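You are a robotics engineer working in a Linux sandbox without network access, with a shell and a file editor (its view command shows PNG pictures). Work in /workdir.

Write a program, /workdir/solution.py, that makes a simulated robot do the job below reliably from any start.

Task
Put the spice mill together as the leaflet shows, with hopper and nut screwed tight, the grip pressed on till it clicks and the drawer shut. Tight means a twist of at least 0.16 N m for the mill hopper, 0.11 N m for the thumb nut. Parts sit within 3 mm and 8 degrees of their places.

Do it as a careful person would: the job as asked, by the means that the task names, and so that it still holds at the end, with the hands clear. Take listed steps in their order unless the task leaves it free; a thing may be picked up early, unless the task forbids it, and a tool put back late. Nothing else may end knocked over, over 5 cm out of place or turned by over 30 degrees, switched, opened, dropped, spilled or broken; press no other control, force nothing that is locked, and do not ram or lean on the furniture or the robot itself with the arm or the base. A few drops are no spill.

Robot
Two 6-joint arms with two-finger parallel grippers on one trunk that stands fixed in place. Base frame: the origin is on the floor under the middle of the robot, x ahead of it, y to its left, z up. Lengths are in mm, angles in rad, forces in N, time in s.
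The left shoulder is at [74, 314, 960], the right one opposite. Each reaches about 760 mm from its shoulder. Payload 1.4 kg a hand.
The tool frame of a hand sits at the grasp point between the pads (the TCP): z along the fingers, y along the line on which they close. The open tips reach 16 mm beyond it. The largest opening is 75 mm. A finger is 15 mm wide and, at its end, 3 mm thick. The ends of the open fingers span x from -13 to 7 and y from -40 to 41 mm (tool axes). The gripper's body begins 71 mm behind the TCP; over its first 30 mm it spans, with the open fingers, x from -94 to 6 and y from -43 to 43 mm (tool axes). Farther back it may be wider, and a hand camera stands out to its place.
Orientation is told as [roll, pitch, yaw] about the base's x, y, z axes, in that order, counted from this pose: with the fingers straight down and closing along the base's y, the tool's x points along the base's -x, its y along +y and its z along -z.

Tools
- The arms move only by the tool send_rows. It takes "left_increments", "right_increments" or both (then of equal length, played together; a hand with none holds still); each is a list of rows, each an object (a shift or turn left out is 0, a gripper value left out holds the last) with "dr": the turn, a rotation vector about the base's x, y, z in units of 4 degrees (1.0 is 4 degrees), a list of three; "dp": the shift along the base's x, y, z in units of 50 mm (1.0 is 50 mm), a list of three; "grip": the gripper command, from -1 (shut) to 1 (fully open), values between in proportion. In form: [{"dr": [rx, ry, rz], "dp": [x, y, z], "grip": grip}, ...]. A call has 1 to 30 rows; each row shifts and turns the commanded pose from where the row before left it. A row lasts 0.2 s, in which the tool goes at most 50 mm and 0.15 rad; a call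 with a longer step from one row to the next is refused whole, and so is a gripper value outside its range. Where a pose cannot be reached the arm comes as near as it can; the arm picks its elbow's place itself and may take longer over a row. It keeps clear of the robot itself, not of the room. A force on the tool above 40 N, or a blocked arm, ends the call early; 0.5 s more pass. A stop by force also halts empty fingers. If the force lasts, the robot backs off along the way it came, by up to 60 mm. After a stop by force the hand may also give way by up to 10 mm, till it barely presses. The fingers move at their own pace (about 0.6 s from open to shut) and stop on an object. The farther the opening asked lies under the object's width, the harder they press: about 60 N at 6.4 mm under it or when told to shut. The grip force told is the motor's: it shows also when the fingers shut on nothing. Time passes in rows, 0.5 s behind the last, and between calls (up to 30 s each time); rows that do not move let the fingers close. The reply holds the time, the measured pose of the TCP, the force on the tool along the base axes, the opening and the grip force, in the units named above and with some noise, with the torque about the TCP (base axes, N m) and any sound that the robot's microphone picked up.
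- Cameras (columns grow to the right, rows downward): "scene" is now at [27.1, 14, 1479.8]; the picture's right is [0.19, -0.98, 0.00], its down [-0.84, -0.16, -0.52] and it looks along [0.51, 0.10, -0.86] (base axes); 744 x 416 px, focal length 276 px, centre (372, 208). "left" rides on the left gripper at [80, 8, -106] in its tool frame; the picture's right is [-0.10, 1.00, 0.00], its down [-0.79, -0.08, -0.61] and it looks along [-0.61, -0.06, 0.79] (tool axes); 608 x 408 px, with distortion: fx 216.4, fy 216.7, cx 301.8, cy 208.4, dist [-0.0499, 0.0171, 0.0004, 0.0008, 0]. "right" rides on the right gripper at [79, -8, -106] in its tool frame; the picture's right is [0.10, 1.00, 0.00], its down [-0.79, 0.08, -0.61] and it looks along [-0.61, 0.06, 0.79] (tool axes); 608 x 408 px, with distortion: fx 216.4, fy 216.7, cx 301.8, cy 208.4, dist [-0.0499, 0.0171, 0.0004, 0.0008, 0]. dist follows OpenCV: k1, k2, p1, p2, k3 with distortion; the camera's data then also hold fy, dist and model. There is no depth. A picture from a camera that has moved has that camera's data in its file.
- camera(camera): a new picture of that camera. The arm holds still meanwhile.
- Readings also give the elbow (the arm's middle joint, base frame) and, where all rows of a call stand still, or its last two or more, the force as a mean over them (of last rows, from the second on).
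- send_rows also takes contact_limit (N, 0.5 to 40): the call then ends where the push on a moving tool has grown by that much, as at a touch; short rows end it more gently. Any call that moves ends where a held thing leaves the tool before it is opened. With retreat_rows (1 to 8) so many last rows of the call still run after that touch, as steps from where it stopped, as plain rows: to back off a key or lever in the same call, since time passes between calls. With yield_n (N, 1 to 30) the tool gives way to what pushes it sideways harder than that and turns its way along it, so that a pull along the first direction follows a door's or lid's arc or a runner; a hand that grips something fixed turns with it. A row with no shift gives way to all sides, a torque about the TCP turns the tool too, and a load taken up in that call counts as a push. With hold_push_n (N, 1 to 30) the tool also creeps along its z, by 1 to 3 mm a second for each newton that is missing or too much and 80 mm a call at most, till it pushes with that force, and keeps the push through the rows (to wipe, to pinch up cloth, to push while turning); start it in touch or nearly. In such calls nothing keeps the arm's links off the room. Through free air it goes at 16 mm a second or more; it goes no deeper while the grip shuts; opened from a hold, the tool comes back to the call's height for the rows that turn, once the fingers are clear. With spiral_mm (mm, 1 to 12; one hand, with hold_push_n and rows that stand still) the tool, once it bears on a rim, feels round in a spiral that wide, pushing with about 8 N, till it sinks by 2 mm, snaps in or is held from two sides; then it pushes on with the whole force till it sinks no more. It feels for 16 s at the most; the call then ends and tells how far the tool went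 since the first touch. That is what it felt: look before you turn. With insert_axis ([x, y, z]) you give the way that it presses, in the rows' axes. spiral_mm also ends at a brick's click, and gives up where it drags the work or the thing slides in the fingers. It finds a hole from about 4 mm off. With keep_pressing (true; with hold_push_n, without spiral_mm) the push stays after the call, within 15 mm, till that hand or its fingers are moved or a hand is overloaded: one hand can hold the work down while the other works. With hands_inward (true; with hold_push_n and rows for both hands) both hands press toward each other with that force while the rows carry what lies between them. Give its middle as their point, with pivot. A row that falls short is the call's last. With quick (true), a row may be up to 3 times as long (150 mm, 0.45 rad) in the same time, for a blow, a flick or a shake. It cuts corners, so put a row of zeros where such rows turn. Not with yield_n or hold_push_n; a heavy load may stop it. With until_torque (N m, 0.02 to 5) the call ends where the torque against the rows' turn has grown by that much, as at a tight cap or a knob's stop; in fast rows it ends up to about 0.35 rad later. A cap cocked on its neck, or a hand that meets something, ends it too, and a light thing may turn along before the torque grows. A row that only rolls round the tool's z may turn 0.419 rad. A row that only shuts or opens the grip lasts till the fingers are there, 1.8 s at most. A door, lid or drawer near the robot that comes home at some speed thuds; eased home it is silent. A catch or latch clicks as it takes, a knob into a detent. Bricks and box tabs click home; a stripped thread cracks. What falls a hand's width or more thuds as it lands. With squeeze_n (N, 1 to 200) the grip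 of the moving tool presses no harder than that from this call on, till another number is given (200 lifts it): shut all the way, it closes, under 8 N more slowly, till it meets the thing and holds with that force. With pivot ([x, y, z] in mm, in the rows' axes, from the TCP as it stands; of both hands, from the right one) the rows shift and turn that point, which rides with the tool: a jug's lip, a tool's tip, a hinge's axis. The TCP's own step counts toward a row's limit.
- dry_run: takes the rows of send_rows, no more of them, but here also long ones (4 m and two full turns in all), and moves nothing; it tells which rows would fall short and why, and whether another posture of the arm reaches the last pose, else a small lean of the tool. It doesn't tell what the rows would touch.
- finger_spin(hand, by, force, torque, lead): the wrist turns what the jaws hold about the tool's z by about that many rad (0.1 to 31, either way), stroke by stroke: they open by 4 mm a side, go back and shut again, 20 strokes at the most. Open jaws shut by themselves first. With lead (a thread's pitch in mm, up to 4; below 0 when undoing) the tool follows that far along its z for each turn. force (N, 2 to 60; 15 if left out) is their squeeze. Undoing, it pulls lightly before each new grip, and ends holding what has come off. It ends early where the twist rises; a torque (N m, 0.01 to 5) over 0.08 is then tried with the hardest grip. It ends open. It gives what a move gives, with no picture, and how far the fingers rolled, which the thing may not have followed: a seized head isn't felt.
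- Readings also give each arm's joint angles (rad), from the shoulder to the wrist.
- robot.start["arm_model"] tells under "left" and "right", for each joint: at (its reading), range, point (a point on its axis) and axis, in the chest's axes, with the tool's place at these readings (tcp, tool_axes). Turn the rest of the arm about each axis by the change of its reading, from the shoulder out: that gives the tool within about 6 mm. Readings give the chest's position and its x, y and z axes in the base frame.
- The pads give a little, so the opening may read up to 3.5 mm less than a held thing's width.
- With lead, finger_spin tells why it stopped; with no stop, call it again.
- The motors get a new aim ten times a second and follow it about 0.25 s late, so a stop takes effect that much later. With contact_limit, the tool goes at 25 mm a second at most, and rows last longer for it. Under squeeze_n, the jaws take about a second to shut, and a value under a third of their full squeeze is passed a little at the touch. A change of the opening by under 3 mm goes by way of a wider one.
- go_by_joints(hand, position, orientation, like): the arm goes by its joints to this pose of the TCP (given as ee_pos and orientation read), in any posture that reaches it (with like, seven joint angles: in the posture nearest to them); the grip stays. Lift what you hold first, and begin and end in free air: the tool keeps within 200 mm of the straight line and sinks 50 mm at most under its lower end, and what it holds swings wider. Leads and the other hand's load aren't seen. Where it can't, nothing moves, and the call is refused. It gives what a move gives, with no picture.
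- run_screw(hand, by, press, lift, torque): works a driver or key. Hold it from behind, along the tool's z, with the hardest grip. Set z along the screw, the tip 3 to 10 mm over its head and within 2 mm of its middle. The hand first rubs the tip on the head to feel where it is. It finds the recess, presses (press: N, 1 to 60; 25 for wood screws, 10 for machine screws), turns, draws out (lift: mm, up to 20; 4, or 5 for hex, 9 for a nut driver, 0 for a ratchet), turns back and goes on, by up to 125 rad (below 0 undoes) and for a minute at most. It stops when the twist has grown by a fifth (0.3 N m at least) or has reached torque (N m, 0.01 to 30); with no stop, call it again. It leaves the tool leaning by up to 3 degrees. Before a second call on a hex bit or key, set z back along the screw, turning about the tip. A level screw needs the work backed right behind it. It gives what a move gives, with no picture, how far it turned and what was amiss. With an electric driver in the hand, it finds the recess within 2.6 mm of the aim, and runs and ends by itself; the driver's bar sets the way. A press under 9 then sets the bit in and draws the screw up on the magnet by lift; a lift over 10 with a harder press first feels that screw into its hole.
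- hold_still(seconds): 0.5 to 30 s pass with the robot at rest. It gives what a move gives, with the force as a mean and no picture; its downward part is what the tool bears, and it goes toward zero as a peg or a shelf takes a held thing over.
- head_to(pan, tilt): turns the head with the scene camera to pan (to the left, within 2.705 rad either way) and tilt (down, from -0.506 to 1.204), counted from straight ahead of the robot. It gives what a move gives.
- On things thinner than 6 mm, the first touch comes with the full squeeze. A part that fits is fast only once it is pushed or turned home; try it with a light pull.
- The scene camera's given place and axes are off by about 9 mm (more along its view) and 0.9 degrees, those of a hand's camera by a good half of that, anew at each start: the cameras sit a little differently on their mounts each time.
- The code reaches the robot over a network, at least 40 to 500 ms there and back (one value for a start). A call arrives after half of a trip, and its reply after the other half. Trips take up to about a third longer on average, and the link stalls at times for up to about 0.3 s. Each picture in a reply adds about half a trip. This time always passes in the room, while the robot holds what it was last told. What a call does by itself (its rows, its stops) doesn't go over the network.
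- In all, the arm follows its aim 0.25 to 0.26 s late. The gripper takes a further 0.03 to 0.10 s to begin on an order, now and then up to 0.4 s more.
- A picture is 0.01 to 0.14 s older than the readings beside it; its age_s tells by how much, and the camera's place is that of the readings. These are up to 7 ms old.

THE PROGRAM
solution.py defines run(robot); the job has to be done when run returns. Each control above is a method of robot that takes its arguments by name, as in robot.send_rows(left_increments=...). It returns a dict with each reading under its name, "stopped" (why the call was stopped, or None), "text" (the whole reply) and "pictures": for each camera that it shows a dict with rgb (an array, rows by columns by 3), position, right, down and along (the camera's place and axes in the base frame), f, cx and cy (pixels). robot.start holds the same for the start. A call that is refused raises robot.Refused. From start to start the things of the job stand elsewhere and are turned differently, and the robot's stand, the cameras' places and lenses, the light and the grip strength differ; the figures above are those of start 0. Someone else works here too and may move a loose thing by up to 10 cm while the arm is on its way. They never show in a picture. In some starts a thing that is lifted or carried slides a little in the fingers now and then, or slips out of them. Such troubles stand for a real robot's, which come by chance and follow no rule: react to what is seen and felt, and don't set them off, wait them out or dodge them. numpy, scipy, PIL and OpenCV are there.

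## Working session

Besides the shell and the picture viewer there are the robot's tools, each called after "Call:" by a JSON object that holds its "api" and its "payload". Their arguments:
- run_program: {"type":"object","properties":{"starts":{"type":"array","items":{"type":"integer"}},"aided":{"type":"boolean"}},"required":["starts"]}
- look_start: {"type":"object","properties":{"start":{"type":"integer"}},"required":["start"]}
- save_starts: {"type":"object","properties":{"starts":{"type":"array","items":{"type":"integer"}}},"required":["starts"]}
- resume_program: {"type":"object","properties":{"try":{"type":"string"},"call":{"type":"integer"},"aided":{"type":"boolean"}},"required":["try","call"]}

Start 0 reads:
time: 0.0
left_ee_pos: [220.3, 500.1, 1028.9]
left_orientation: [0.016, 0.004, 0.005]
left_ft_force: [0.2, -0.7, -0.2]
left_torque: [0.0, -0.02, 0.02]
left_finger_gap: 74.9
left_grip_force: 0.0
left_joint angles: [-0.768, 0.061, 0.0, 1.569, 1.504, 1.585, -0.763]
left_elbow: [85.9, 325.0, 1223.9]
right_ee_pos: [291.9, -415.3, 998.1]
right_orientation: [-0.005, -0.001, -0.004]
right_ft_force: [-0.7, -0.2, -0.7]
right_torque: [-0.02, -0.01, -0.04]
right_finger_gap: 74.9
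right_grip_force: 0.0
right_joint angles: [-0.394, 0.101, 0.0, 1.648, 1.389, 1.576, -0.391]
right_elbow: [103.0, -318.1, 1223.0]
chest position: [0.1, 0.0, 959.9]
chest axes: [[1.0, 0.0, 0.0], [0.0, 1.0, 0.0], [0.0, 0.0, 1.0]]
head pan, tilt: [0.188, 1.03]
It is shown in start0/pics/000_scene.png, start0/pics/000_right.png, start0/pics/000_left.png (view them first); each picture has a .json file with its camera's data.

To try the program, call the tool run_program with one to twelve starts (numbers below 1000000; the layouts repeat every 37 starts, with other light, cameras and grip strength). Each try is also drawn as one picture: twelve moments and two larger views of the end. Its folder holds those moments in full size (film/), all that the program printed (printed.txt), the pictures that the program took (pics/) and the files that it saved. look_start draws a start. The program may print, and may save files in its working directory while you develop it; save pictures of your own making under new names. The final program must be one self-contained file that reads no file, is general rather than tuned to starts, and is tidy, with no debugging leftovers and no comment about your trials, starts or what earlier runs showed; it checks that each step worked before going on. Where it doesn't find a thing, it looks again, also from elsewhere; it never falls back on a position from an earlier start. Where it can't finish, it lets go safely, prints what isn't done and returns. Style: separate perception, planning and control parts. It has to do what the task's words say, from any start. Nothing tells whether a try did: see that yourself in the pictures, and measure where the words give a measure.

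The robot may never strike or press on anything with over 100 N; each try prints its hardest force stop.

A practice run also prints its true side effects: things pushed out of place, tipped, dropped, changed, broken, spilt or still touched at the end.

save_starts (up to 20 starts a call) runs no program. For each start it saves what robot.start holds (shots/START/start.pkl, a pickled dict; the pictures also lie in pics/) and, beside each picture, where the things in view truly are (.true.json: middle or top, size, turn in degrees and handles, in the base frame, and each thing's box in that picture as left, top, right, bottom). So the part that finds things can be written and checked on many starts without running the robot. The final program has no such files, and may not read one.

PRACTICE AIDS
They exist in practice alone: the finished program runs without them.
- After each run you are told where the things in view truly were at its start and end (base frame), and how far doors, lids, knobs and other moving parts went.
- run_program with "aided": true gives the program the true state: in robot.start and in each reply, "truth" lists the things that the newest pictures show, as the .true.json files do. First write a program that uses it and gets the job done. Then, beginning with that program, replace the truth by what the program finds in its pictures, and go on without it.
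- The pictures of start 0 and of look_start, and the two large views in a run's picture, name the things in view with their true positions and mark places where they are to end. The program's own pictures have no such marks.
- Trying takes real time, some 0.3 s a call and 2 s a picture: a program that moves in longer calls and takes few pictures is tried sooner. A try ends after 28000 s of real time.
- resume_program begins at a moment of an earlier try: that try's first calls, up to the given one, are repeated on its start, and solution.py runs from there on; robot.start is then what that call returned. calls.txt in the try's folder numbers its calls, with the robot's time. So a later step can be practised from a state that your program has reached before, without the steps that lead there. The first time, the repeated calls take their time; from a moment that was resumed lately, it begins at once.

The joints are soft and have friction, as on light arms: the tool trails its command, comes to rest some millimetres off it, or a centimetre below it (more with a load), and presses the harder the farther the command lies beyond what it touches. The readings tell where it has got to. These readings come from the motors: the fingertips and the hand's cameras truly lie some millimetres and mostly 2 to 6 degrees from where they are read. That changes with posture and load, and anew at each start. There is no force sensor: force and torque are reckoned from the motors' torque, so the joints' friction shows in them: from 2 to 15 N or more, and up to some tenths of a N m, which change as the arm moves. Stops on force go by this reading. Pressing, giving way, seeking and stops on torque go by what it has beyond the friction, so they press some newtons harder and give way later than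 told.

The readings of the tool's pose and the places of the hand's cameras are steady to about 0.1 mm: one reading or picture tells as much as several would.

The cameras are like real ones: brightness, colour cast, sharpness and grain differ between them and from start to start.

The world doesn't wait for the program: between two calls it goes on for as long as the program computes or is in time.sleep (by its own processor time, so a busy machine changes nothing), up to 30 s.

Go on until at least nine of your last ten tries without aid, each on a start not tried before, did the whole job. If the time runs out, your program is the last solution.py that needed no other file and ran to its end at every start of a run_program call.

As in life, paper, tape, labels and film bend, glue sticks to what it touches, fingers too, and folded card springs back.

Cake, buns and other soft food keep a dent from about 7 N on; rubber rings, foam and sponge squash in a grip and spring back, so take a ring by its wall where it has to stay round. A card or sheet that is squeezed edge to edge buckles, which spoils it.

```bash
cd /workdir; ls -laR . | head -60; nproc; free -g; python3 -c "import numpy, scipy, cv2, PIL; print(numpy.__version__, scipy.__version__, cv2.__version__, PIL.__version__)"; python3 --version
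```

```text
.:
total 16
drwxr-xr-x  4 agent agent 4096 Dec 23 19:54 .
drwxr-xr-x 22 root  root  4096 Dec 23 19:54 ..
drwxr-xr-x  2 agent agent 4096 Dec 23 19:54 pics
drwxr-xr-x  3 agent agent 4096 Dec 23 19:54 start0

./pics:
total 8
drwxr-xr-x 2 agent agent 4096 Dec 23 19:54 .
drwxr-xr-x 4 agent agent 4096 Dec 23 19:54 ..

./start0:
total 12
drwxr-xr-x 3 agent agent 4096 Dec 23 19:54 .
drwxr-xr-x 4 agent agent 4096 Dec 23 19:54 ..
drwxr-xr-x 2 agent agent 4096 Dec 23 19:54 pics

./start0/pics:
total 1180
drwxr-xr-x 2 agent agent   4096 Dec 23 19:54 .
drwxr-xr-x 3 agent agent   4096 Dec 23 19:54 ..
-rw-r--r-- 1 agent agent    275 Jan  1  1970 000_left.json
-rw-r--r-- 1 agent agent 389525 Jan  1  1970 000_left.png
-rw-r--r-- 1 agent agent    276 Jan  1  1970 000_right.json
-rw-r--r-- 1 agent agent 303925 Jan  1  1970 000_right.png
-rw-r--r-- 1 agent agent    193 Jan  1  1970 000_scene.json
-rw-r--r-- 1 agent agent 487151 Jan  1  1970 000_scene.png
2
               total        used        free      shared  buff/cache   available
Mem:               3           0           3           0           0           3
Swap:              0           0           0
2.3.5 1.16.1 4.12.0 12.3.0
Python 3.13.15
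```

View /workdir/start0/pics/000_scene.png

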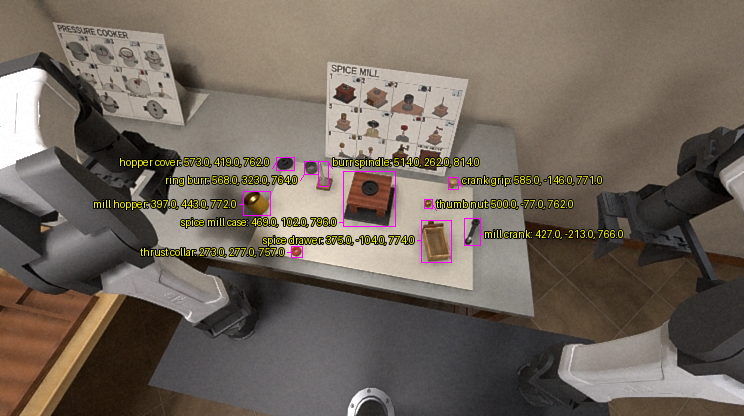

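View /workdir/start0/pics/000_right.png

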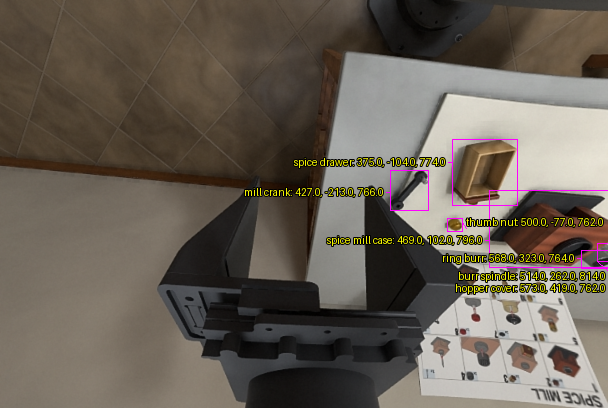

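View /workdir/start0/pics/000_left.png

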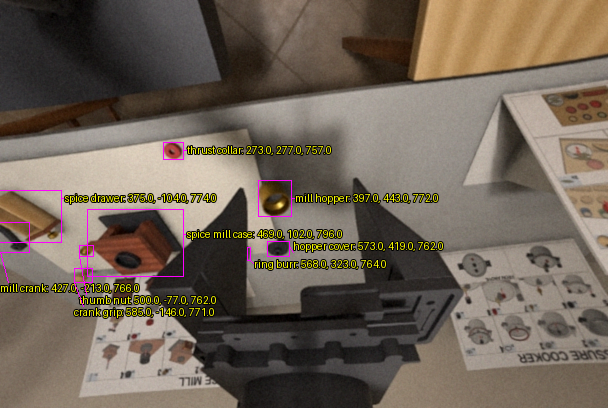

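Call:
{"api": "save_starts", "payload": {"starts": [0,1,2,3,4,5,6,7,8,9,10,11,12,13,14,15,16,17,18,19]}}

```text
shots/0: start.pkl, pics/000_scene.true.json, pics/000_right.true.json, pics/000_left.true.json
shots/1: start.pkl, pics/000_scene.true.json, pics/000_right.true.json, pics/000_left.true.json
shots/2: start.pkl, pics/000_scene.true.json, pics/000_right.true.json, pics/000_left.true.json
shots/3: start.pkl, pics/000_scene.true.json, pics/000_right.true.json, pics/000_left.true.json
shots/4: start.pkl, pics/000_scene.true.json, pics/000_right.true.json, pics/000_left.true.json
shots/5: start.pkl, pics/000_scene.true.json, pics/000_right.true.json, pics/000_left.true.json
shots/6: start.pkl, pics/000_scene.true.json, pics/000_right.true.json, pics/000_left.true.json
shots/7: start.pkl, pics/000_scene.true.json, pics/000_right.true.json, pics/000_left.true.json
shots/8: start.pkl, pics/000_scene.true.json, pics/000_right.true.json, pics/000_left.true.json
shots/9: start.pkl, pics/000_scene.true.json, pics/000_right.true.json, pics/000_left.true.json
shots/10: start.pkl, pics/000_scene.true.json, pics/000_right.true.json, pics/000_left.true.json
shots/11: start.pkl, pics/000_scene.true.json, pics/000_right.true.json, pics/000_left.true.json
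shots/12: start.pkl, pics/000_scene.true.json, pics/000_right.true.json, pics/000_left.true.json
shots/13: start.pkl, pics/000_scene.true.json, pics/000_right.true.json, pics/000_left.true.json
shots/14: start.pkl, pics/000_scene.true.json, pics/000_right.true.json, pics/000_left.true.json
shots/15: start.pkl, pics/000_scene.true.json, pics/000_right.true.json, pics/000_left.true.json
shots/16: start.pkl, pics/000_scene.true.json, pics/000_right.true.json, pics/000_left.true.json
shots/17: start.pkl, pics/000_scene.true.json, pics/000_right.true.json, pics/000_left.true.json
shots/18: start.pkl, pics/000_scene.true.json, pics/000_right.true.json, pics/000_left.true.json
shots/19: start.pkl, pics/000_scene.true.json, pics/000_right.true.json, pics/000_left.true.json
```

Call:
{"api": "look_start", "payload": {"start": 1}}

```text
time: 0.0
left_ee_pos: [282.6, 322.4, 999.0]
left_orientation: [0.003, -0.002, -0.005]
left_ft_force: [-0.1, 0.9, 0.7]
left_torque: [0.0, 0.0, -0.03]
left_finger_gap: 75.0
left_grip_force: 0.1
left_joint angles: [-0.08, -0.019, 0.0, 1.768, 1.391, 1.574, -0.086]
left_elbow: [74.9, 301.0, 1224.0]
right_ee_pos: [273.0, -0.1, 999.4]
right_orientation: [0.007, 0.002, 0.004]
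right_ft_force: [0.5, 0.3, -0.7]
right_torque: [-0.01, -0.01, 0.01]
right_finger_gap: 75.0
right_grip_force: 0.1
right_joint angles: [0.86, 0.501, 0.0, 1.121, 1.517, 1.566, 0.859]
right_elbow: [156.0, -188.9, 1192.1]
chest position: [0.1, 0.1, 960.0]
chest axes: [[1.0, 0.0, 0.0], [0.0, 1.0, 0.0], [0.0, 0.0, 1.0]]
head pan, tilt: [0.52, 1.082]
pictures: runs/002_start1/pics/000_scene.png, runs/002_start1/pics/000_right.png, runs/002_start1/pics/000_left.png
```

```bash
cd /workdir; cat start0/pics/*.json; ls -R shots | head -30
```

```text
{"position": [141.4, 506.0, 1135.3], "right": [0.0935, 0.9956, 0.0149], "down": [0.7894, -0.0833, 0.6081], "along": [0.6066, -0.0451, -0.7937], "f": 216.4, "cx": 301.8, "cy": 208.4, "fy": 216.7, "dist": [-0.0499, 0.0171, 0.0004, 0.0008, 0], "model": "radial", "age_s": 0.046}{"position": [212.4, -422.0, 1103.7], "right": [-0.0946, 0.9955, -0.0057], "down": [0.7863, 0.0782, 0.6129], "along": [0.6106, 0.0535, -0.7901], "f": 216.4, "cx": 301.8, "cy": 208.4, "fy": 216.7, "dist": [-0.0499, 0.0171, 0.0004, 0.0008, 0], "model": "radial", "age_s": 0.039}{"position": [27.1, 14.0, 1479.8], "right": [0.1881, -0.9821, 0.0], "down": [-0.8416, -0.1612, -0.5154], "along": [0.5062, 0.097, -0.8569], "f": 276.0, "cx": 372.0, "cy": 208.0, "age_s": 0.033}shots:
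0
1
10
11
12
13
14
15
16
17
18
19
2
3
4
5
6
7
8
9

shots/0:
pics
start.pkl

shots/0/pics:
000_left.json
000_left.png
000_left.true.json
```

View /workdir/runs/002_start1/pics/000_scene.png

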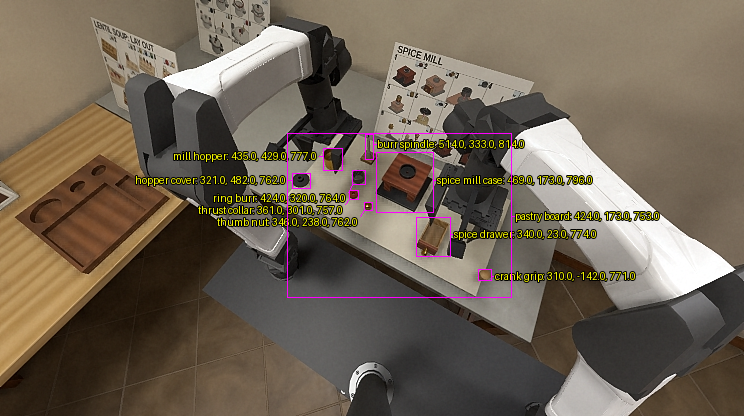

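```bash
cd /workdir; cat shots/0/pics/000_scene.true.json; echo; python3 -c "
import pickle
d=pickle.load(open('shots/0/start.pkl','rb'))
for k,v in d.items():
    if k=='pictures':
        for c,p in v.items(): print(c,{a:(b if a!='rgb' else b.shape) for a,b in p.items()})
    else: print(k,':',v)
"
```

```text
{"time_s": 0.0, "things": [{"name": "spice mill case", "centre": [469.0, 102.0, 796.0], "size": [140.0, 140.0, 88.0], "yaw": -90.0, "tilt": 0, "foot_top_z": [752.0, 840.0], "box": [343, 171, 395, 226]}, {"name": "spice drawer", "centre": [375.0, -104.0, 774.0], "size": [58.0, 117.0, 44.0], "yaw": 106.0, "tilt": 0, "foot_top_z": [752.0, 796.0], "box": [421, 220, 451, 262]}, {"name": "ring burr", "centre": [568.0, 323.0, 764.0], "size": [42.0, 42.0, 24.0], "yaw": 32.0, "tilt": 0, "foot_top_z": [752.0, 776.0], "box": [304, 161, 318, 174]}, {"name": "burr spindle", "centre": [514.0, 262.0, 814.0], "size": [28.0, 28.0, 113.0], "yaw": -90.0, "tilt": 0, "foot_top_z": [758.0, 871.0], "box": [318, 161, 328, 186]}, {"name": "hopper cover", "centre": [573.0, 419.0, 762.0], "size": [58.0, 58.0, 21.0], "yaw": 40.0, "tilt": 0, "foot_top_z": [752.0, 773.0], "box": [276, 157, 294, 170]}, {"name": "thrust collar", "centre": [273.0, 277.0, 757.0], "size": [30.0, 29.0, 11.0], "yaw": -122.0, "tilt": 0, "foot_top_z": [752.0, 763.0], "box": [291, 246, 302, 257]}, {"name": "mill crank", "centre": [427.0, -213.0, 766.0], "size": [91.0, 22.0, 28.0], "yaw": 162.0, "tilt": 0, "foot_top_z": [752.0, 780.0], "box": [464, 218, 480, 245]}, {"name": "mill hopper", "centre": [397.0, 443.0, 772.0], "size": [58.0, 58.0, 50.0], "yaw": -97.0, "tilt": 16, "foot_top_z": [739.0, 805.0], "box": [243, 191, 270, 215]}, {"name": "thumb nut", "centre": [500.0, -77.0, 762.0], "size": [24.0, 23.0, 21.0], "yaw":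 115.0, "tilt": 0, "foot_top_z": [752.0, 773.0], "box": [424, 199, 432, 208]}, {"name": "crank grip", "centre": [585.0, -146.0, 771.0], "size": [28.0, 28.0, 39.0], "yaw": -167.0, "tilt": 0, "foot_top_z": [752.0, 791.0], "box": [448, 177, 458, 189]}]}
stopped : None
text : time: 0.0
left_ee_pos: [220.3, 500.1, 1028.9]
left_orientation: [0.016, 0.004, 0.005]
left_ft_force: [0.2, -0.7, -0.2]
left_torque: [0.0, -0.02, 0.02]
left_finger_gap: 74.9
left_grip_force: 0.0
left_joint angles: [-0.768, 0.061, 0.0, 1.569, 1.504, 1.585, -0.763]
left_elbow: [85.9, 325.0, 1223.9]
right_ee_pos: [291.9, -415.3, 998.1]
right_orientation: [-0.005, -0.001, -0.004]
right_ft_force: [-0.7, -0.2, -0.7]
right_torque: [-0.02, -0.01, -0.04]
right_finger_gap: 74.9
right_grip_force: 0.0
right_joint angles: [-0.394, 0.101, 0.0, 1.648, 1.389, 1.576, -0.391]
right_elbow: [103.0, -318.1, 1223.0]
chest position: [0.1, 0.0, 959.9]
chest axes: [[1.0, 0.0, 0.0], [0.0, 1.0, 0.0], [0.0, 0.0, 1.0]]
head pan, tilt: [0.188, 1.03]
time : 0.0
left_ee_pos : [220.3, 500.1, 1028.9]
left_orientation : [0.016, 0.004, 0.005]
left_ft_force : [0.2, -0.7, -0.2]
left_torque : [0.0, -0.02, 0.02]
left_finger_gap : 74.9
left_grip_force : 0.0
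left_joint angles : [-0.768, 0.061, 0.0, 1.569, 1.504, 1.585, -0.763]
left_elbow : [85.9, 325.0, 1223.9]
right_ee_pos : [291.9, -415.3, 998.1]
right_orientation : [-0.005, -0.001, -0.004]
right_ft_force : [-0.7, -0.2, -0.7]
right_torque : [-0.02, -0.01, -0.04]
right_finger_gap : 74.9
right_grip_force : 0.0
right_joint angles : [-0.394, 0.101, 0.0, 1.648, 1.389, 1.576, -0.391]
right_elbow : [103.0, -318.1, 1223.0]
chest position : [0.1, 0.0, 959.9]
chest axes : [[1.0, 0.0, 0.0], [0.0, 1.0, 0.0], [0.0, 0.0, 1.0]]
head pan, tilt : [0.188, 1.03]
scene {'position': array([  27.1,   14. , 1479.8]), 'right': array([ 0.1881, -0.9821,  0.    ]), 'down': array([-0.8416, -0.1612, -0.5154]), 'along': array([ 0.5062,  0.097 , -0.8569]), 'f': 276.0, 'cx': 372.0, 'cy': 208.0, 'age_s': 0.033, 'rgb': (416, 744, 3)}
right {'position': array([ 212.4, -422. , 1103.7]), 'right': array([-0.0946,  0.9955, -0.0057]), 'down': array([0.7863, 0.0782, 0.6129]), 'along': array([ 0.6106,  0.0535, -0.7901]), 'f': 216.4, 'cx': 301.8, 'cy': 208.4, 'fy': 216.7, 'dist': array([-0.0499,  0.0171,  0.0004,  0.0008,  0.    ]), 'model': 'radial', 'age_s': 0.039, 'rgb': (408, 608, 3)}
left {'position': array([ 141.4,  506. , 1135.3]), 'right': array([0.0935, 0.9956, 0.0149]), 'down': array([ 0.7894, -0.0833,  0.6081]), 'along': array([ 0.6066, -0.0451, -0.7937]), 'f': 216.4, 'cx': 301.8, 'cy': 208.4, 'fy': 216.7, 'dist': array([-0.0499,  0.0171,  0.0004,  0.0008,  0.    ]), 'model': 'radial', 'age_s': 0.046, 'rgb': (408, 608, 3)}
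arm_model : {'left': {'at': [-0.76742, 0.06056, 0.0, 1.56923, 1.50395, 1.58424, -0.76306], 'range': [[-2.58309, 3.01942], [-1.53589, 2.05949], [0.0, 0.0], [0.03491, 3.05433], [-1.53589, 1.53589], [0.03491, 3.10669], [-2.05949, 2.05949]], 'point': [[60.0, 300.0, -40.9], [74.4, 313.9, 0.0], [74.4, 313.9, 0.0], [85.9, 324.9, 263.5], [264.5, 497.2, 309.0], [293.3, 525.1, 235.3], [264.7, 498.2, 199.7]], 'axis': [[0.0, 0.0, -1.0], [-0.6943, 0.7197, 0.0], [0.0, 0.0, 0.0], [-0.6943, 0.7197, 0.0], [-0.6943, 0.7197, 0.0], [0.7197, 0.6943, 0.0079], [0.0036, -0.0151, 0.9999]], 'slides': [False, False, False, False, False, False, False], 'tcp': [220.3, 499.9, 68.9], 'tool_axes': [[-1.0, -0.0045, 0.0035], [-0.0044, 0.9999, 0.0151], [-0.0036, 0.0151, -0.9999]]}, 'right': {'at': [-0.39357, 0.10071, 0.0, 1.64777, 1.38928, 1.57551, -0.39078], 'range': [[-2.58309, 3.01942], [-1.53589, 2.05949], [0.0, 0.0], [0.03491, 3.05433], [-1.53589, 1.53589], [0.03491, 3.10669], [-2.05949, 2.05949]], 'point': [[60.0, -300.0, -40.9], [78.5, -307.6, 0.0], [78.5, -307.6, 0.0], [103.0, -317.8, 262.7], [335.5, -414.4, 278.4], [372.2, -429.6, 204.6], [335.8, -414.7, 169.1]], 'axis': [[0.0, 0.0, 1.0], [0.3835, 0.9235, 0.0], [0.0, 0.0, 0.0], [0.3835, 0.9235, 0.0], [0.3835, 0.9235, 0.0], [-0.9235, 0.3835, -0.0039], [0.0017, -0.0059, -1.0]], 'slides': [False, False, False, False, False, False, False], 'tcp': [292.0, -415.3, 38.1], 'tool_axes': [[-1.0, 0.0029, -0.0018], [0.0029, 1.0, -0.0059], [0.0017, -0.0059, -1.0]]}}
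```

Call:
{"api": "save_starts", "payload": {"starts": [20,21,22,23,24,25,26,27,28,29,30,31,32,33,34,35,36]}}

```text
shots/20: start.pkl, pics/000_scene.true.json, pics/000_right.true.json, pics/000_left.true.json
shots/21: start.pkl, pics/000_scene.true.json, pics/000_right.true.json, pics/000_left.true.json
shots/22: start.pkl, pics/000_scene.true.json, pics/000_right.true.json, pics/000_left.true.json
shots/23: start.pkl, pics/000_scene.true.json, pics/000_right.true.json, pics/000_left.true.json
shots/24: start.pkl, pics/000_scene.true.json, pics/000_right.true.json, pics/000_left.true.json
shots/25: start.pkl, pics/000_scene.true.json, pics/000_right.true.json, pics/000_left.true.json
shots/26: start.pkl, pics/000_scene.true.json, pics/000_right.true.json, pics/000_left.true.json
shots/27: start.pkl, pics/000_scene.true.json, pics/000_right.true.json, pics/000_left.true.json
shots/28: start.pkl, pics/000_scene.true.json, pics/000_right.true.json, pics/000_left.true.json
shots/29: start.pkl, pics/000_scene.true.json, pics/000_right.true.json, pics/000_left.true.json
shots/30: start.pkl, pics/000_scene.true.json, pics/000_right.true.json, pics/000_left.true.json
shots/31: start.pkl, pics/000_scene.true.json, pics/000_right.true.json, pics/000_left.true.json
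shots/32: start.pkl, pics/000_scene.true.json, pics/000_right.true.json, pics/000_left.true.json
shots/33: start.pkl, pics/000_scene.true.json, pics/000_right.true.json, pics/000_left.true.json
shots/34: start.pkl, pics/000_scene.true.json, pics/000_right.true.json, pics/000_left.true.json
shots/35: start.pkl, pics/000_scene.true.json, pics/000_right.true.json, pics/000_left.true.json
shots/36: start.pkl, pics/000_scene.true.json, pics/000_right.true.json, pics/000_left.true.json
```

```bash
cd /workdir; cat > tab.py <<'E'
import json,glob,pickle
import numpy as np
for s in range(37):
    T={}
    for c in ['scene','left','right']:
        d=json.load(open(f'shots/{s}/pics/000_{c}.true.json'))
        for t in d['things']: T[t['name']]=t
    print('==',s)
    for n in sorted(T):
        t=T[n]
        print('   %-18s'%n,t['centre'],t['size'],t['yaw'],t['tilt'],t['foot_top_z'],{k:v for k,v in t.items() if k not in('name','centre','size','yaw','tilt','foot_top_z','box')} or '')
E
python3 tab.py | head -220
```

```text
== 0
   burr spindle       [514.0, 262.0, 814.0] [28.0, 28.0, 113.0] -90.0 0 [758.0, 871.0] 
   crank grip         [585.0, -146.0, 771.0] [28.0, 28.0, 39.0] -167.0 0 [752.0, 791.0] 
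   hopper cover       [573.0, 419.0, 762.0] [58.0, 58.0, 21.0] 40.0 0 [752.0, 773.0] 
   mill crank         [427.0, -213.0, 766.0] [91.0, 22.0, 28.0] 162.0 0 [752.0, 780.0] 
   mill hopper        [397.0, 443.0, 772.0] [58.0, 58.0, 50.0] -97.0 16 [739.0, 805.0] 
   ring burr          [568.0, 323.0, 764.0] [42.0, 42.0, 24.0] 32.0 0 [752.0, 776.0] 
   spice drawer       [375.0, -104.0, 774.0] [58.0, 117.0, 44.0] 106.0 0 [752.0, 796.0] 
   spice mill case    [469.0, 102.0, 796.0] [140.0, 140.0, 88.0] -90.0 0 [752.0, 840.0] 
   thrust collar      [273.0, 277.0, 757.0] [30.0, 29.0, 11.0] -122.0 0 [752.0, 763.0] 
   thumb nut          [500.0, -77.0, 762.0] [24.0, 23.0, 21.0] 115.0 0 [752.0, 773.0] 
== 1
   burr spindle       [514.0, 333.0, 814.0] [28.0, 28.0, 113.0] -90.0 0 [758.0, 871.0] 
   crank grip         [310.0, -142.0, 771.0] [28.0, 28.0, 39.0] 152.0 0 [752.0, 791.0] 
   hopper cover       [321.0, 482.0, 762.0] [58.0, 58.0, 21.0] 175.0 0 [752.0, 773.0] 
   mill crank         [507.0, -33.0, 766.0] [91.0, 22.0, 28.0] -168.0 0 [752.0, 780.0] 
   mill hopper        [435.0, 429.0, 777.0] [58.0, 58.0, 50.0] -70.0 0 [752.0, 802.0] 
   pastry board       [424.0, 173.0, 753.0] [640.0, 340.0, 26.0] -90.0 0 [740.0, 766.0] 
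   ring burr          [424.0, 320.0, 764.0] [42.0, 42.0, 24.0] 58.0 0 [752.0, 776.0] 
   spice drawer       [340.0, 23.0, 774.0] [58.0, 117.0, 44.0] -90.0 0 [752.0, 796.0] 
   spice mill case    [469.0, 173.0, 796.0] [140.0, 140.0, 88.0] -90.0 0 [752.0, 840.0] 
   thrust collar      [361.0, 301.0, 757.0] [30.0, 29.0, 11.0] -175.0 0 [752.0, 763.0] 
   thumb nut          [346.0, 238.0, 762.0] [24.0, 23.0, 21.0] -39.0 0 [752.0, 773.0] 
== 2
   burr spindle       [554.0, 84.0, 814.0] [28.0, 28.0, 113.0] -89.0 0 [758.0, 871.0] 
   crank grip         [464.0, -304.0, 771.0] [28.0, 28.0, 39.0] -83.0 0 [752.0, 791.0] 
   hopper cover       [356.0, -29.0, 762.0] [58.0, 58.0, 21.0] -137.0 0 [752.0, 773.0] 
   mill crank         [576.0, -267.0, 766.0] [91.0, 22.0, 28.0] 106.0 0 [752.0, 780.0] 
   mill hopper        [433.0, 104.0, 777.0] [58.0, 58.0, 50.0] 144.0 0 [752.0, 802.0] 
   pastry board       [466.0, -77.0, 753.0] [640.0, 340.0, 26.0] -89.0 0 [740.0, 766.0] 
   ring burr          [349.0, 216.0, 764.0] [42.0, 42.0, 24.0] 104.0 0 [752.0, 776.0] 
   spice drawer       [357.0, -409.0, 772.0] [58.0, 117.0, 44.0] -40.0 13 [736.0, 808.0] 
   spice mill case    [511.0, -76.0, 796.0] [140.0, 140.0, 88.0] -89.0 0 [752.0, 840.0] 
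   thrust collar      [471.0, 181.0, 757.0] [30.0, 29.0, 11.0] 30.0 0 [752.0, 763.0] 
   thumb nut          [343.0, -117.0, 762.0] [24.0, 23.0, 21.0] -56.0 0 [752.0, 773.0] 
== 3
   burr spindle       [444.0, 262.0, 814.0] [28.0, 28.0, 113.0] -90.0 0 [758.0, 871.0] 
   crank grip         [243.0, -30.0, 771.0] [28.0, 28.0, 39.0] 26.0 0 [752.0, 791.0] 
   hopper cover       [421.0, 350.0, 762.0] [58.0, 58.0, 21.0] 121.0 0 [752.0, 773.0] 
   mill crank         [429.0, -68.0, 766.0] [91.0, 22.0, 28.0] 27.0 0 [752.0, 780.0] 
   mill hopper        [294.0, 352.0, 777.0] [58.0, 58.0, 50.0] 48.0 0 [752.0, 802.0] 
   mill leaflet       [658.0, 102.0, 873.0] [420.0, 193.0, 265.0] -90.0 0 [740.0, 1005.0] 
   pastry board       [354.0, 102.0, 753.0] [640.0, 340.0, 26.0] -90.0 0 [740.0, 766.0] 
   ring burr          [249.0, 407.0, 764.0] [42.0, 42.0, 24.0] 163.0 0 [752.0, 776.0] 
   spice drawer       [300.0, -2.0, 774.0] [58.0, 117.0, 44.0] -133.0 0 [752.0, 796.0] 
   spice mill case    [399.0, 102.0, 796.0] [140.0, 140.0, 88.0] -90.0 0 [752.0, 840.0] 
   thrust collar      [245.0, 223.0, 757.0] [30.0, 29.0, 11.0] 159.0 0 [752.0, 763.0] 
   thumb nut          [390.0, -218.0, 762.0] [24.0, 23.0, 21.0] -57.0 0 [752.0, 773.0] 
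== 4
   burr spindle       [514.0, 191.0, 814.0] [28.0, 28.0, 113.0] -90.0 0 [758.0, 871.0] 
   crank grip         [467.0, -212.0, 771.0] [28.0, 28.0, 39.0] 178.0 0 [752.0, 791.0] 
   hopper cover       [355.0, 175.0, 762.0] [58.0, 58.0, 21.0] -13.0 0 [752.0, 773.0] 
   mill crank         [571.0, -189.0, 766.0] [91.0, 22.0, 28.0] 155.0 0 [752.0, 780.0] 
   mill hopper        [431.0, 238.0, 777.0] [58.0, 58.0, 50.0] -107.0 0 [752.0, 802.0] 
   pastry board       [424.0, 31.0, 753.0] [640.0, 340.0, 26.0] -90.0 0 [740.0, 766.0] 
   ring burr          [508.0, 340.0, 764.0] [42.0, 42.0, 24.0] 40.0 0 [752.0, 776.0] 
   spice drawer       [355.0, -150.0, 774.0] [58.0, 117.0, 44.0] 74.0 0 [752.0, 796.0] 
   spice mill case    [469.0, 31.0, 796.0] [140.0, 140.0, 88.0] -90.0 0 [752.0, 840.0] 
   thrust collar      [508.0, 424.0, 746.0] [30.0, 29.0, 11.0] 37.0 0 [740.0, 751.0] 
   thumb nut          [462.0, -284.0, 762.0] [24.0, 23.0, 21.0] 68.0 0 [752.0, 773.0] 
== 5
   burr spindle       [556.0, 223.0, 814.0] [28.0, 28.0, 113.0] -90.0 0 [758.0, 871.0] 
   crank grip         [360.0, -197.0, 771.0] [28.0, 28.0, 39.0] -139.0 0 [752.0, 791.0] 
   hopper cover       [346.0, 176.0, 762.0] [58.0, 58.0, 21.0] -34.0 0 [752.0, 773.0] 
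   mill crank         [544.0, -128.0, 766.0] [91.0, 22.0, 28.0] -176.0 0 [752.0, 780.0] 
   mill hopper        [512.0, 303.0, 777.0] [58.0, 58.0, 50.0] -65.0 0 [752.0, 802.0] 
   pastry board       [466.0, 63.0, 753.0] [640.0, 340.0, 26.0] -90.0 0 [740.0, 766.0] 
   ring burr          [593.0, 373.0, 764.0] [42.0, 42.0, 24.0] -164.0 0 [752.0, 776.0] 
   spice drawer       [407.0, -132.0, 774.0] [58.0, 117.0, 44.0] 38.0 0 [752.0, 796.0] 
   spice mill case    [511.0, 63.0, 796.0] [140.0, 140.0, 88.0] -90.0 0 [752.0, 840.0] 
   thrust collar      [452.0, 416.0, 746.0] [30.0, 29.0, 11.0] 90.0 0 [740.0, 751.0] 
   thumb nut          [531.0, -240.0, 762.0] [24.0, 23.0, 21.0] -118.0 0 [752.0, 773.0] 
== 6
   burr spindle       [550.0, 226.0, 814.0] [28.0, 28.0, 113.0] -90.0 0 [758.0, 871.0] 
   crank grip         [506.0, -221.0, 771.0] [28.0, 28.0, 39.0] -141.0 0 [752.0, 791.0] 
   hopper cover       [385.0, 172.0, 762.0] [58.0, 58.0, 21.0] 27.0 0 [752.0, 773.0] 
   mill crank         [525.0, -127.0, 766.0] [91.0, 22.0, 28.0] -161.0 0 [752.0, 780.0] 
   mill hopper        [448.0, 239.0, 777.0] [58.0, 58.0, 50.0] 149.0 0 [752.0, 802.0] 
   pastry board       [460.0, 66.0, 753.0] [640.0, 340.0, 26.0] -90.0 0 [740.0, 766.0] 
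   ring burr          [337.0, 370.0, 764.0] [42.0, 42.0, 24.0] 163.0 0 [752.0, 776.0] 
   spice drawer       [375.0, -84.0, 774.0] [58.0, 117.0, 44.0] -90.0 0 [752.0, 796.0] 
   spice mill case    [505.0, 66.0, 796.0] [140.0, 140.0, 88.0] -90.0 0 [752.0, 840.0] 
   thrust collar      [492.0, 396.0, 752.0] [30.0, 29.0, 11.0] -45.0 33 [736.0, 768.0] 
   thumb nut          [381.0, -276.0, 750.0] [24.0, 23.0, 21.0] 51.0 0 [740.0, 761.0] 
== 7
   burr spindle       [514.0, 191.0, 814.0] [28.0, 28.0, 113.0] -90.0 0 [758.0, 871.0] 
   crank grip         [424.0, -167.0, 771.0] [28.0, 28.0, 39.0] -19.0 0 [752.0, 791.0] 
   hopper cover       [464.0, 365.0, 758.0] [58.0, 58.0, 21.0] 100.0 20 [737.0, 780.0] 
   mill crank         [329.0, 96.0, 766.0] [91.0, 22.0, 28.0] 54.0 0 [752.0, 780.0] 
   mill hopper        [366.0, 221.0, 777.0] [58.0, 58.0, 50.0] 166.0 0 [752.0, 802.0] 
   pastry board       [424.0, 31.0, 753.0] [640.0, 340.0, 26.0] -90.0 0 [740.0, 766.0] 
   ring burr          [292.0, 268.0, 764.0] [42.0, 42.0, 24.0] -51.0 0 [752.0, 776.0] 
   spice drawer       [507.0, -304.0, 772.0] [58.0, 117.0, 44.0] 130.0 10 [740.0, 804.0] 
   spice mill case    [469.0, 31.0, 796.0] [140.0, 140.0, 88.0] -90.0 0 [752.0, 840.0] 
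   thrust collar      [377.0, 358.0, 753.0] [30.0, 29.0, 11.0] -28.0 43 [735.0, 771.0] 
   thumb nut          [337.0, -301.0, 750.0] [24.0, 23.0, 21.0] -35.0 0 [740.0, 761.0] 
== 8
   burr spindle       [550.0, 156.0, 814.0] [28.0, 28.0, 113.0] -90.0 0 [758.0, 871.0] 
   crank grip         [363.0, -136.0, 771.0] [28.0, 28.0, 39.0] -124.0 0 [752.0, 791.0] 
   hopper cover       [534.0, 252.0, 762.0] [58.0, 58.0, 21.0] 145.0 0 [752.0, 773.0] 
   mill crank         [455.0, -361.0, 754.0] [91.0, 22.0, 28.0] 44.0 0 [740.0, 768.0] 
   mill hopper        [451.0, 296.0, 777.0] [58.0, 58.0, 50.0] -70.0 0 [752.0, 802.0] 
   pastry board       [460.0, -4.0, 753.0] [640.0, 340.0, 26.0] -90.0 0 [740.0, 766.0] 
   ring burr          [337.0, 34.0, 764.0] [42.0, 42.0, 24.0] 152.0 0 [752.0, 776.0] 
   spice drawer       [576.0, -238.0, 774.0] [58.0, 117.0, 44.0] 2.0 0 [752.0, 796.0] 
   spice mill case    [505.0, -4.0, 796.0] [140.0, 140.0, 88.0] -90.0 0 [752.0, 840.0] 
   thrust collar      [452.0, 135.0, 757.0] [30.0, 29.0, 11.0] 90.0 0 [752.0, 763.0] 
   thumb nut          [406.0, -109.0, 762.0] [24.0, 23.0, 21.0] 122.0 0 [752.0, 773.0] 
== 9
   burr spindle       [479.0, 156.0, 814.0] [28.0, 28.0, 113.0] -90.0 0 [758.0, 871.0] 
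   crank grip         [497.0, -185.0, 771.0] [28.0, 28.0, 39.0] -121.0 0 [752.0, 791.0] 
   hopper cover       [501.0, 235.0, 762.0] [58.0, 58.0, 21.0] 54.0 0 [752.0, 773.0] 
   mill crank         [339.0, -362.0, 761.0] [91.0, 22.0, 28.0] 92.0 8 [740.0, 781.0] 
   mill hopper        [299.0, 50.0, 777.0] [58.0, 58.0, 50.0] -77.0 0 [752.0, 802.0] 
   mill leaflet       [695.0, -20.0, 873.0] [420.0, 193.0, 265.0] -90.0 0 [740.0, 1005.0] 
   pastry board       [389.0, -4.0, 753.0] [640.0, 340.0, 26.0] -90.0 0 [740.0, 766.0] 
   ring burr          [423.0, 328.0, 760.0] [42.0, 42.0, 24.0] 81.0 26 [738.0, 781.0] 
   spice drawer       [474.0, -322.0, 774.0] [58.0, 117.0, 44.0] 61.0 0 [752.0, 796.0] 
   spice mill case    [365.0, -126.0, 796.0] [140.0, 140.0, 88.0] 42.0 0 [752.0, 840.0] 
   thrust collar      [359.0, 177.0, 757.0] [30.0, 29.0, 11.0] -147.0 0 [752.0, 763.0] 
   thumb nut          [261.0, -214.0, 762.0] [24.0, 23.0, 21.0] -96.0 0 [752.0, 773.0] 
== 10
   burr spindle       [514.0, 120.0, 814.0] [28.0, 28.0, 113.0] -90.0 0 [758.0, 871.0] 
   crank grip         [396.0, -392.0, 752.0] [28.0, 28.0, 39.0] -146.0 78 [732.0, 773.0] 
   hopper cover       [340.0, 78.0, 762.0] [58.0, 58.0, 21.0] 177.0 0 [752.0, 773.0] 
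   mill crank         [538.0, -302.0, 766.0] [91.0, 22.0, 28.0] 153.0 0 [752.0, 780.0] 
   mill hopper        [342.0, 248.0, 777.0] [58.0, 58.0, 50.0] -132.0 0 [752.0, 802.0] 
   pastry board       [424.0, -40.0, 753.0] [640.0, 340.0, 26.0] -90.0 0 [740.0, 766.0] 
   ring burr          [465.0, 217.0, 764.0] [42.0, 42.0, 24.0] 14.0 0 [752.0, 776.0] 
   spice drawer       [426.0, -224.0, 774.0] [58.0, 117.0, 44.0] -113.0 0 [752.0, 796.0] 
   spice mill case    [469.0, -40.0, 796.0] [140.0, 140.0, 88.0] -90.0 0 [752.0, 840.0] 
   thrust collar      [399.0, 330.0, 746.0] [30.0, 29.0, 11.0] -91.0 0 [740.0, 751.0] 
   thumb nut          [403.0, -310.0, 762.0] [24.0, 23.0, 21.0] 29.0 0 [752.0, 773.0] 
== 11
   burr spindle       [548.0, 294.0, 814.0] [28.0, 28.0, 113.0] -90.0 0 [758.0, 871.0] 
   crank grip         [318.0, -120.0, 771.0] [28.0, 28.0, 39.0] 150.0 0 [752.0, 791.0] 
   hopper cover       [428.0, 240.0, 762.0] [58.0, 58.0, 21.0] 163.0 0 [752.0, 773.0] 
   mill crank         [625.0, -98.0, 766.0] [91.0, 22.0, 28.0] -67.0 0 [752.0, 780.0] 
   mill hopper        [403.0, 449.0, 777.0] [58.0, 58.0, 50.0] 138.0 0 [752.0, 802.0] 
   pastry board       [458.0, 134.0, 753.0] [640.0, 340.0, 26.0] -90.0 0 [740.0, 766.0] 
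   ring burr          [530.0, 363.0, 764.0] [42.0, 42.0, 24.0] -113.0 0 [752.0, 776.0] 
   spice drawer       [540.0, -194.0, 773.0] [58.0, 117.0, 44.0] 148.0 10 [740.0, 806.0] 
   spice mill case    [417.0, 16.0, 796.0] [140.0, 140.0, 88.0] 61.0 0 [752.0, 840.0] 
   thrust collar      [360.0, 127.0, 757.0] [30.0, 29.0, 11.0] 149.0 0 [752.0, 763.0] 
   thumb nut          [401.0, -149.0, 762.0] [24.0, 23.0, 21.0] 22.0 0 [752.0, 773.0] 
== 12
   burr spindle       [514.0, 191.0, 814.0] [28.0, 28.0, 113.0] -90.0 0 [758.0, 871.0] 
   crank grip         [497.0, -274.0, 771.0] [28.0, 28.0, 39.0] 150.0 0 [752.0, 791.0] 
   hopper cover       [463.0, 375.0, 756.0] [58.0, 58.0, 21.0] -87.0 15 [738.0, 775.0] 
   mill crank         [393.0, -314.0, 761.0] [91.0, 22.0, 28.0] 56.0 11 [739.0, 784.0] 
   mill hopper        [344.0, 338.0, 777.0] [58.0, 58.0, 50.0] -158.0 0 [752.0, 802.0] 
   pastry board       [424.0, 31.0, 753.0] [640.0, 340.0, 26.0] -90.0 0 [740.0, 766.0] 
   ring burr          [416.0, 243.0, 764.0] [42.0, 42.0, 24.0] -170.0 0 [752.0, 776.0] 
   spice drawer       [335.0, -100.0, 774.0] [58.0, 117.0, 44.0] 71.0 0 [752.0, 796.0] 
   spice mill case    [469.0, 31.0, 796.0] [140.0, 140.0, 88.0] -90.0 0 [752.0, 840.0] 
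   thrust collar      [314.0, 157.0, 757.0] [30.0, 29.0, 11.0] -109.0 0 [752.0, 763.0] 
   thumb nut          [288.0, -176.0, 762.0] [24.0, 23.0, 21.0] -23.0 0 [752.0, 773.0] 
== 13
   burr spindle       [514.0, 191.0, 814.0] [28.0, 28.0, 113.0] -90.0 0 [758.0, 871.0] 
   crank grip         [404.0, -273.0, 771.0] [28.0, 28.0, 39.0] -76.0 0 [752.0, 791.0] 
   hopper cover       [367.0, 203.0, 762.0] [58.0, 58.0, 21.0] -85.0 0 [752.0, 773.0] 
   mill crank         [535.0, -211.0, 766.0] [91.0, 22.0, 28.0] -113.0 0 [752.0, 780.0] 
   mill hopper        [420.0, 314.0, 777.0] [58.0, 58.0, 50.0] -167.0 0 [752.0, 802.0] 
   pastry board       [424.0, 31.0, 753.0] [640.0, 340.0, 26.0] -90.0 0 [740.0, 766.0] 
   ring burr          [457.0, 233.0, 764.0] [42.0, 42.0, 24.0] -117.0 0 [752.0, 776.0] 
   spice drawer       [333.0, -90.0, 774.0] [58.0, 117.0, 44.0] -77.0 0 [752.0, 796.0] 
   spice mill case    [469.0, 31.0, 796.0] [140.0, 140.0, 88.0] -90.0 0 [752.0, 840.0] 
   thrust collar      [320.0, 313.0, 757.0] [30.0, 29.0, 11.0] 155.0 0 [752.0, 763.0] 
   thumb nut          [493.0, -129.0, 762.0] [24.0, 23.0, 21.0] -92.0 0 [752.0, 773.0] 
== 14
   burr spindle       [550.0, 156.0, 814.0] [28.0, 28.0, 113.0] -90.0 0 [758.0, 871.0] 
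   crank grip         [372.0, -413.0, 753.0] [28.0, 28.0, 39.0] -154.0 78 [730.0, 775.0] 
   hopper cover       [476.0, 192.0, 762.0] [58.0, 58.0, 21.0] -30.0 0 [752.0, 773.0] 
   mill crank         [598.0, -264.0, 766.0] [91.0, 22.0, 28.0] -116.0 0 [752.0, 780.0] 
   mill hopper        [530.0, 284.0, 777.0] [58.0, 58.0, 50.0] -58.0 0 [752.0, 802.0] 
   pastry board       [460.0, -4.0, 753.0] [640.0, 340.0, 26.0] -90.0 0 [740.0, 766.0] 
   ring burr          [329.0, 282.0, 764.0] [42.0, 42.0, 24.0] 43.0 0 [752.0, 776.0] 
   spice drawer       [357.0, -110.0, 774.0] [58.0, 117.0, 44.0] 150.0 0 [752.0, 796.0] 
   spice mill case    [505.0, -4.0, 796.0] [140.0, 140.0, 88.0] -90.0 0 [752.0, 840.0] 
   thrust collar      [396.0, 330.0, 754.0] [30.0, 29.0, 11.0] 179.0 90 [734.0, 775.0] 
   thumb nut          [444.0, -223.0, 762.0] [24.0, 23.0, 21.0] -49.0 0 [752.0, 773.0] 
== 15
   burr spindle       [550.0, 226.0, 814.0] [28.0, 28.0, 113.0] -90.0 0 [758.0, 871.0] 
   crank grip         [395.0, -349.0, 752.0] [28.0, 28.0, 39.0] -67.0 78 [732.0, 773.0] 
   hopper cover       [398.0, 190.0, 762.0] [58.0, 58.0, 21.0] 23.0 0 [752.0, 773.0] 
   mill crank         [550.0, -192.0, 766.0] [91.0, 22.0, 28.0] 29.0 0 [752.0, 780.0] 
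   mill hopper        [339.0, 307.0, 777.0] [58.0, 58.0, 50.0] -142.0 0 [752.0, 802.0] 
   pastry board       [460.0, 66.0, 753.0] [640.0, 340.0, 26.0] -90.0 0 [740.0, 766.0] 
   ring burr          [454.0, 253.0, 764.0] [42.0, 42.0, 24.0] -77.0 0 [752.0, 776.0] 
   spice drawer       [384.0, -74.0, 774.0] [58.0, 117.0, 44.0] 47.0 0 [752.0, 796.0] 
   spice mill case    [505.0, 66.0, 796.0] [140.0, 140.0, 88.0] -90.0 0 [752.0, 840.0] 
   thrust collar      [319.0, 145.0, 757.0] [30.0, 29.0, 11.0] 78.0 0 [752.0, 763.0] 
   thumb nut          [528.0, -272.0, 750.0] [24.0, 23.0, 21.0] 138.0 0 [740.0, 761.0] 
== 16
   burr spindle       [519.0, 258.0, 814.0] [28.0, 28.0, 113.0] -90.0 0 [758.0, 871.0] 
   crank grip         [460.0, -247.0, 759.0] [28.0, 28.0, 39.0] 57.0 0 [740.0, 779.0] 
   hopper cover       [455.0, 309.0, 762.0] [58.0, 58.0, 21.0] -66.0 0 [752.0, 773.0] 
   mill crank         [346.0, 173.0, 766.0] [91.0, 22.0, 28.0] 45.0 0 [752.0, 780.0] 
   mill hopper        [436.0, 436.0, 772.0] [58.0, 58.0, 50.0] -151.0 17 [737.0, 808.0] 
   pastry board       [429.0, 98.0, 753.0] [640.0, 340.0, 26.0] -90.0 0 [740.0, 766.0] 
   ring burr          [333.0, 428.0, 760.0] [42.0, 42.0, 24.0] -83.0 30 [738.0, 782.0] 
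   spice drawer       [344.0, -52.0, 774.0] [58.0, 117.0, 44.0] -90.0 0 [752.0, 796.0] 
   spice mill case    [474.0, 98.0, 796.0] [140.0, 140.0, 88.0] -90.0 0 [752.0, 840.0] 
   thrust collar      [373.0, 353.0, 757.0] [30.0, 29.0, 11.0] 177.0 0 [752.0, 763.0] 
   thumb nut          [497.0, -206.0, 762.0] [24.0, 23.0, 21.0] 0.0 0 [752.0, 773.0] 
== 17
   burr spindle       [483.0, 367.0, 814.0] [28.0, 28.0, 113.0] -90.0 0 [758.0, 871.0] 
   crank grip         [292.0, 256.0, 771.0] [28.0, 28.0, 39.0] -63.0 0 [752.0, 791.0] 
   hopper cover       [276.0, 446.0, 762.0] [58.0, 58.0, 21.0] -92.0 0 [752.0, 773.0] 
   mill crank         [527.0, 26.0, 766.0] [91.0, 22.0, 28.0] 125.0 0 [752.0, 780.0] 
   mill hopper        [390.0, 520.0, 777.0] [58.0, 58.0, 50.0] -135.0 0 [752.0, 802.0] 
   pastry board       [393.0, 207.0, 753.0] [640.0, 340.0, 26.0] -90.0 0 [740.0, 766.0] 
   ring burr          [522.0, 475.0, 764.0] [42.0, 42.0, 24.0] 151.0 0 [752.0, 776.0] 
   spice drawer       [316.0, 59.0, 774.0] [58.0, 117.0, 44.0] -173.0 0 [752.0, 796.0] 
   spice mill case    [438.0, 207.0, 796.0] [140.0, 140.0, 88.0] -90.0 0 [752.0, 840.0] 
   thrust collar      [261.0, 139.0, 757.0] [30.0, 29.0, 11.0] 38.0 0 [752.0, 763.0] 
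   thumb nut          [458.0, -149.0, 750.0] [24.0, 23.0, 21.0] 5.0 180 [740.0, 761.0] 
== 18
   burr spindle       [514.0, 191.0, 814.0] [28.0, 28.0, 113.0] -90.0 0 [758.0, 871.0] 
   crank grip         [402.0, -321.0, 759.0] [28.0, 28.0, 39.0] -40.0 0 [740.0, 779.0] Traceback (most recent call last):
  File "/workdir/tab.py", line 11, in <module>
    print('   %-18s'%n,t['centre'],t['size'],t['yaw'],t['tilt'],t['foot_top_z'],{k:v for k,v in t.items() if k not in('name','centre','size','yaw','tilt','foot_top_z','box')} or '')
    ~~~~~^^^^^^^^^^^^^^^^^^^^^^^^^^^^^^^^^^^^^^^^^^^^^^^^^^^^^^^^^^^^^^^^^^^^^^^^^^^^^^^^^^^^^^^^^^^^^^^^^^^^^^^^^^^^^^^^^^^^^^^^^^^^^^^^^^^^^^^^^^^^^^^^^^^^^^^^^^^^^^^^^^^^^^^^^^^^
BrokenPipeError: [Errno 32] Broken pipe
```

```bash
cd /workdir; mkdir -p v; python3 -c "
import pickle,cv2,numpy as np
ims=[]
for s in range(12):
    d=pickle.load(open(f'shots/{s}/start.pkl','rb'))
    im=d['pictures']['scene']['rgb'][:,:,::-1].copy()
    cv2.putText(im,str(s),(10,30),0,1,(0,255,255),2)
    ims.append(im)
cv2.imwrite('v/m0.png',np.vstack([np.hstack(ims[i:i+2]) for i in range(0,6,2)]))
cv2.imwrite('v/m1.png',np.vstack([np.hstack(ims[i:i+2]) for i in range(6,12,2)]))
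"
```

```text
(no output)
```

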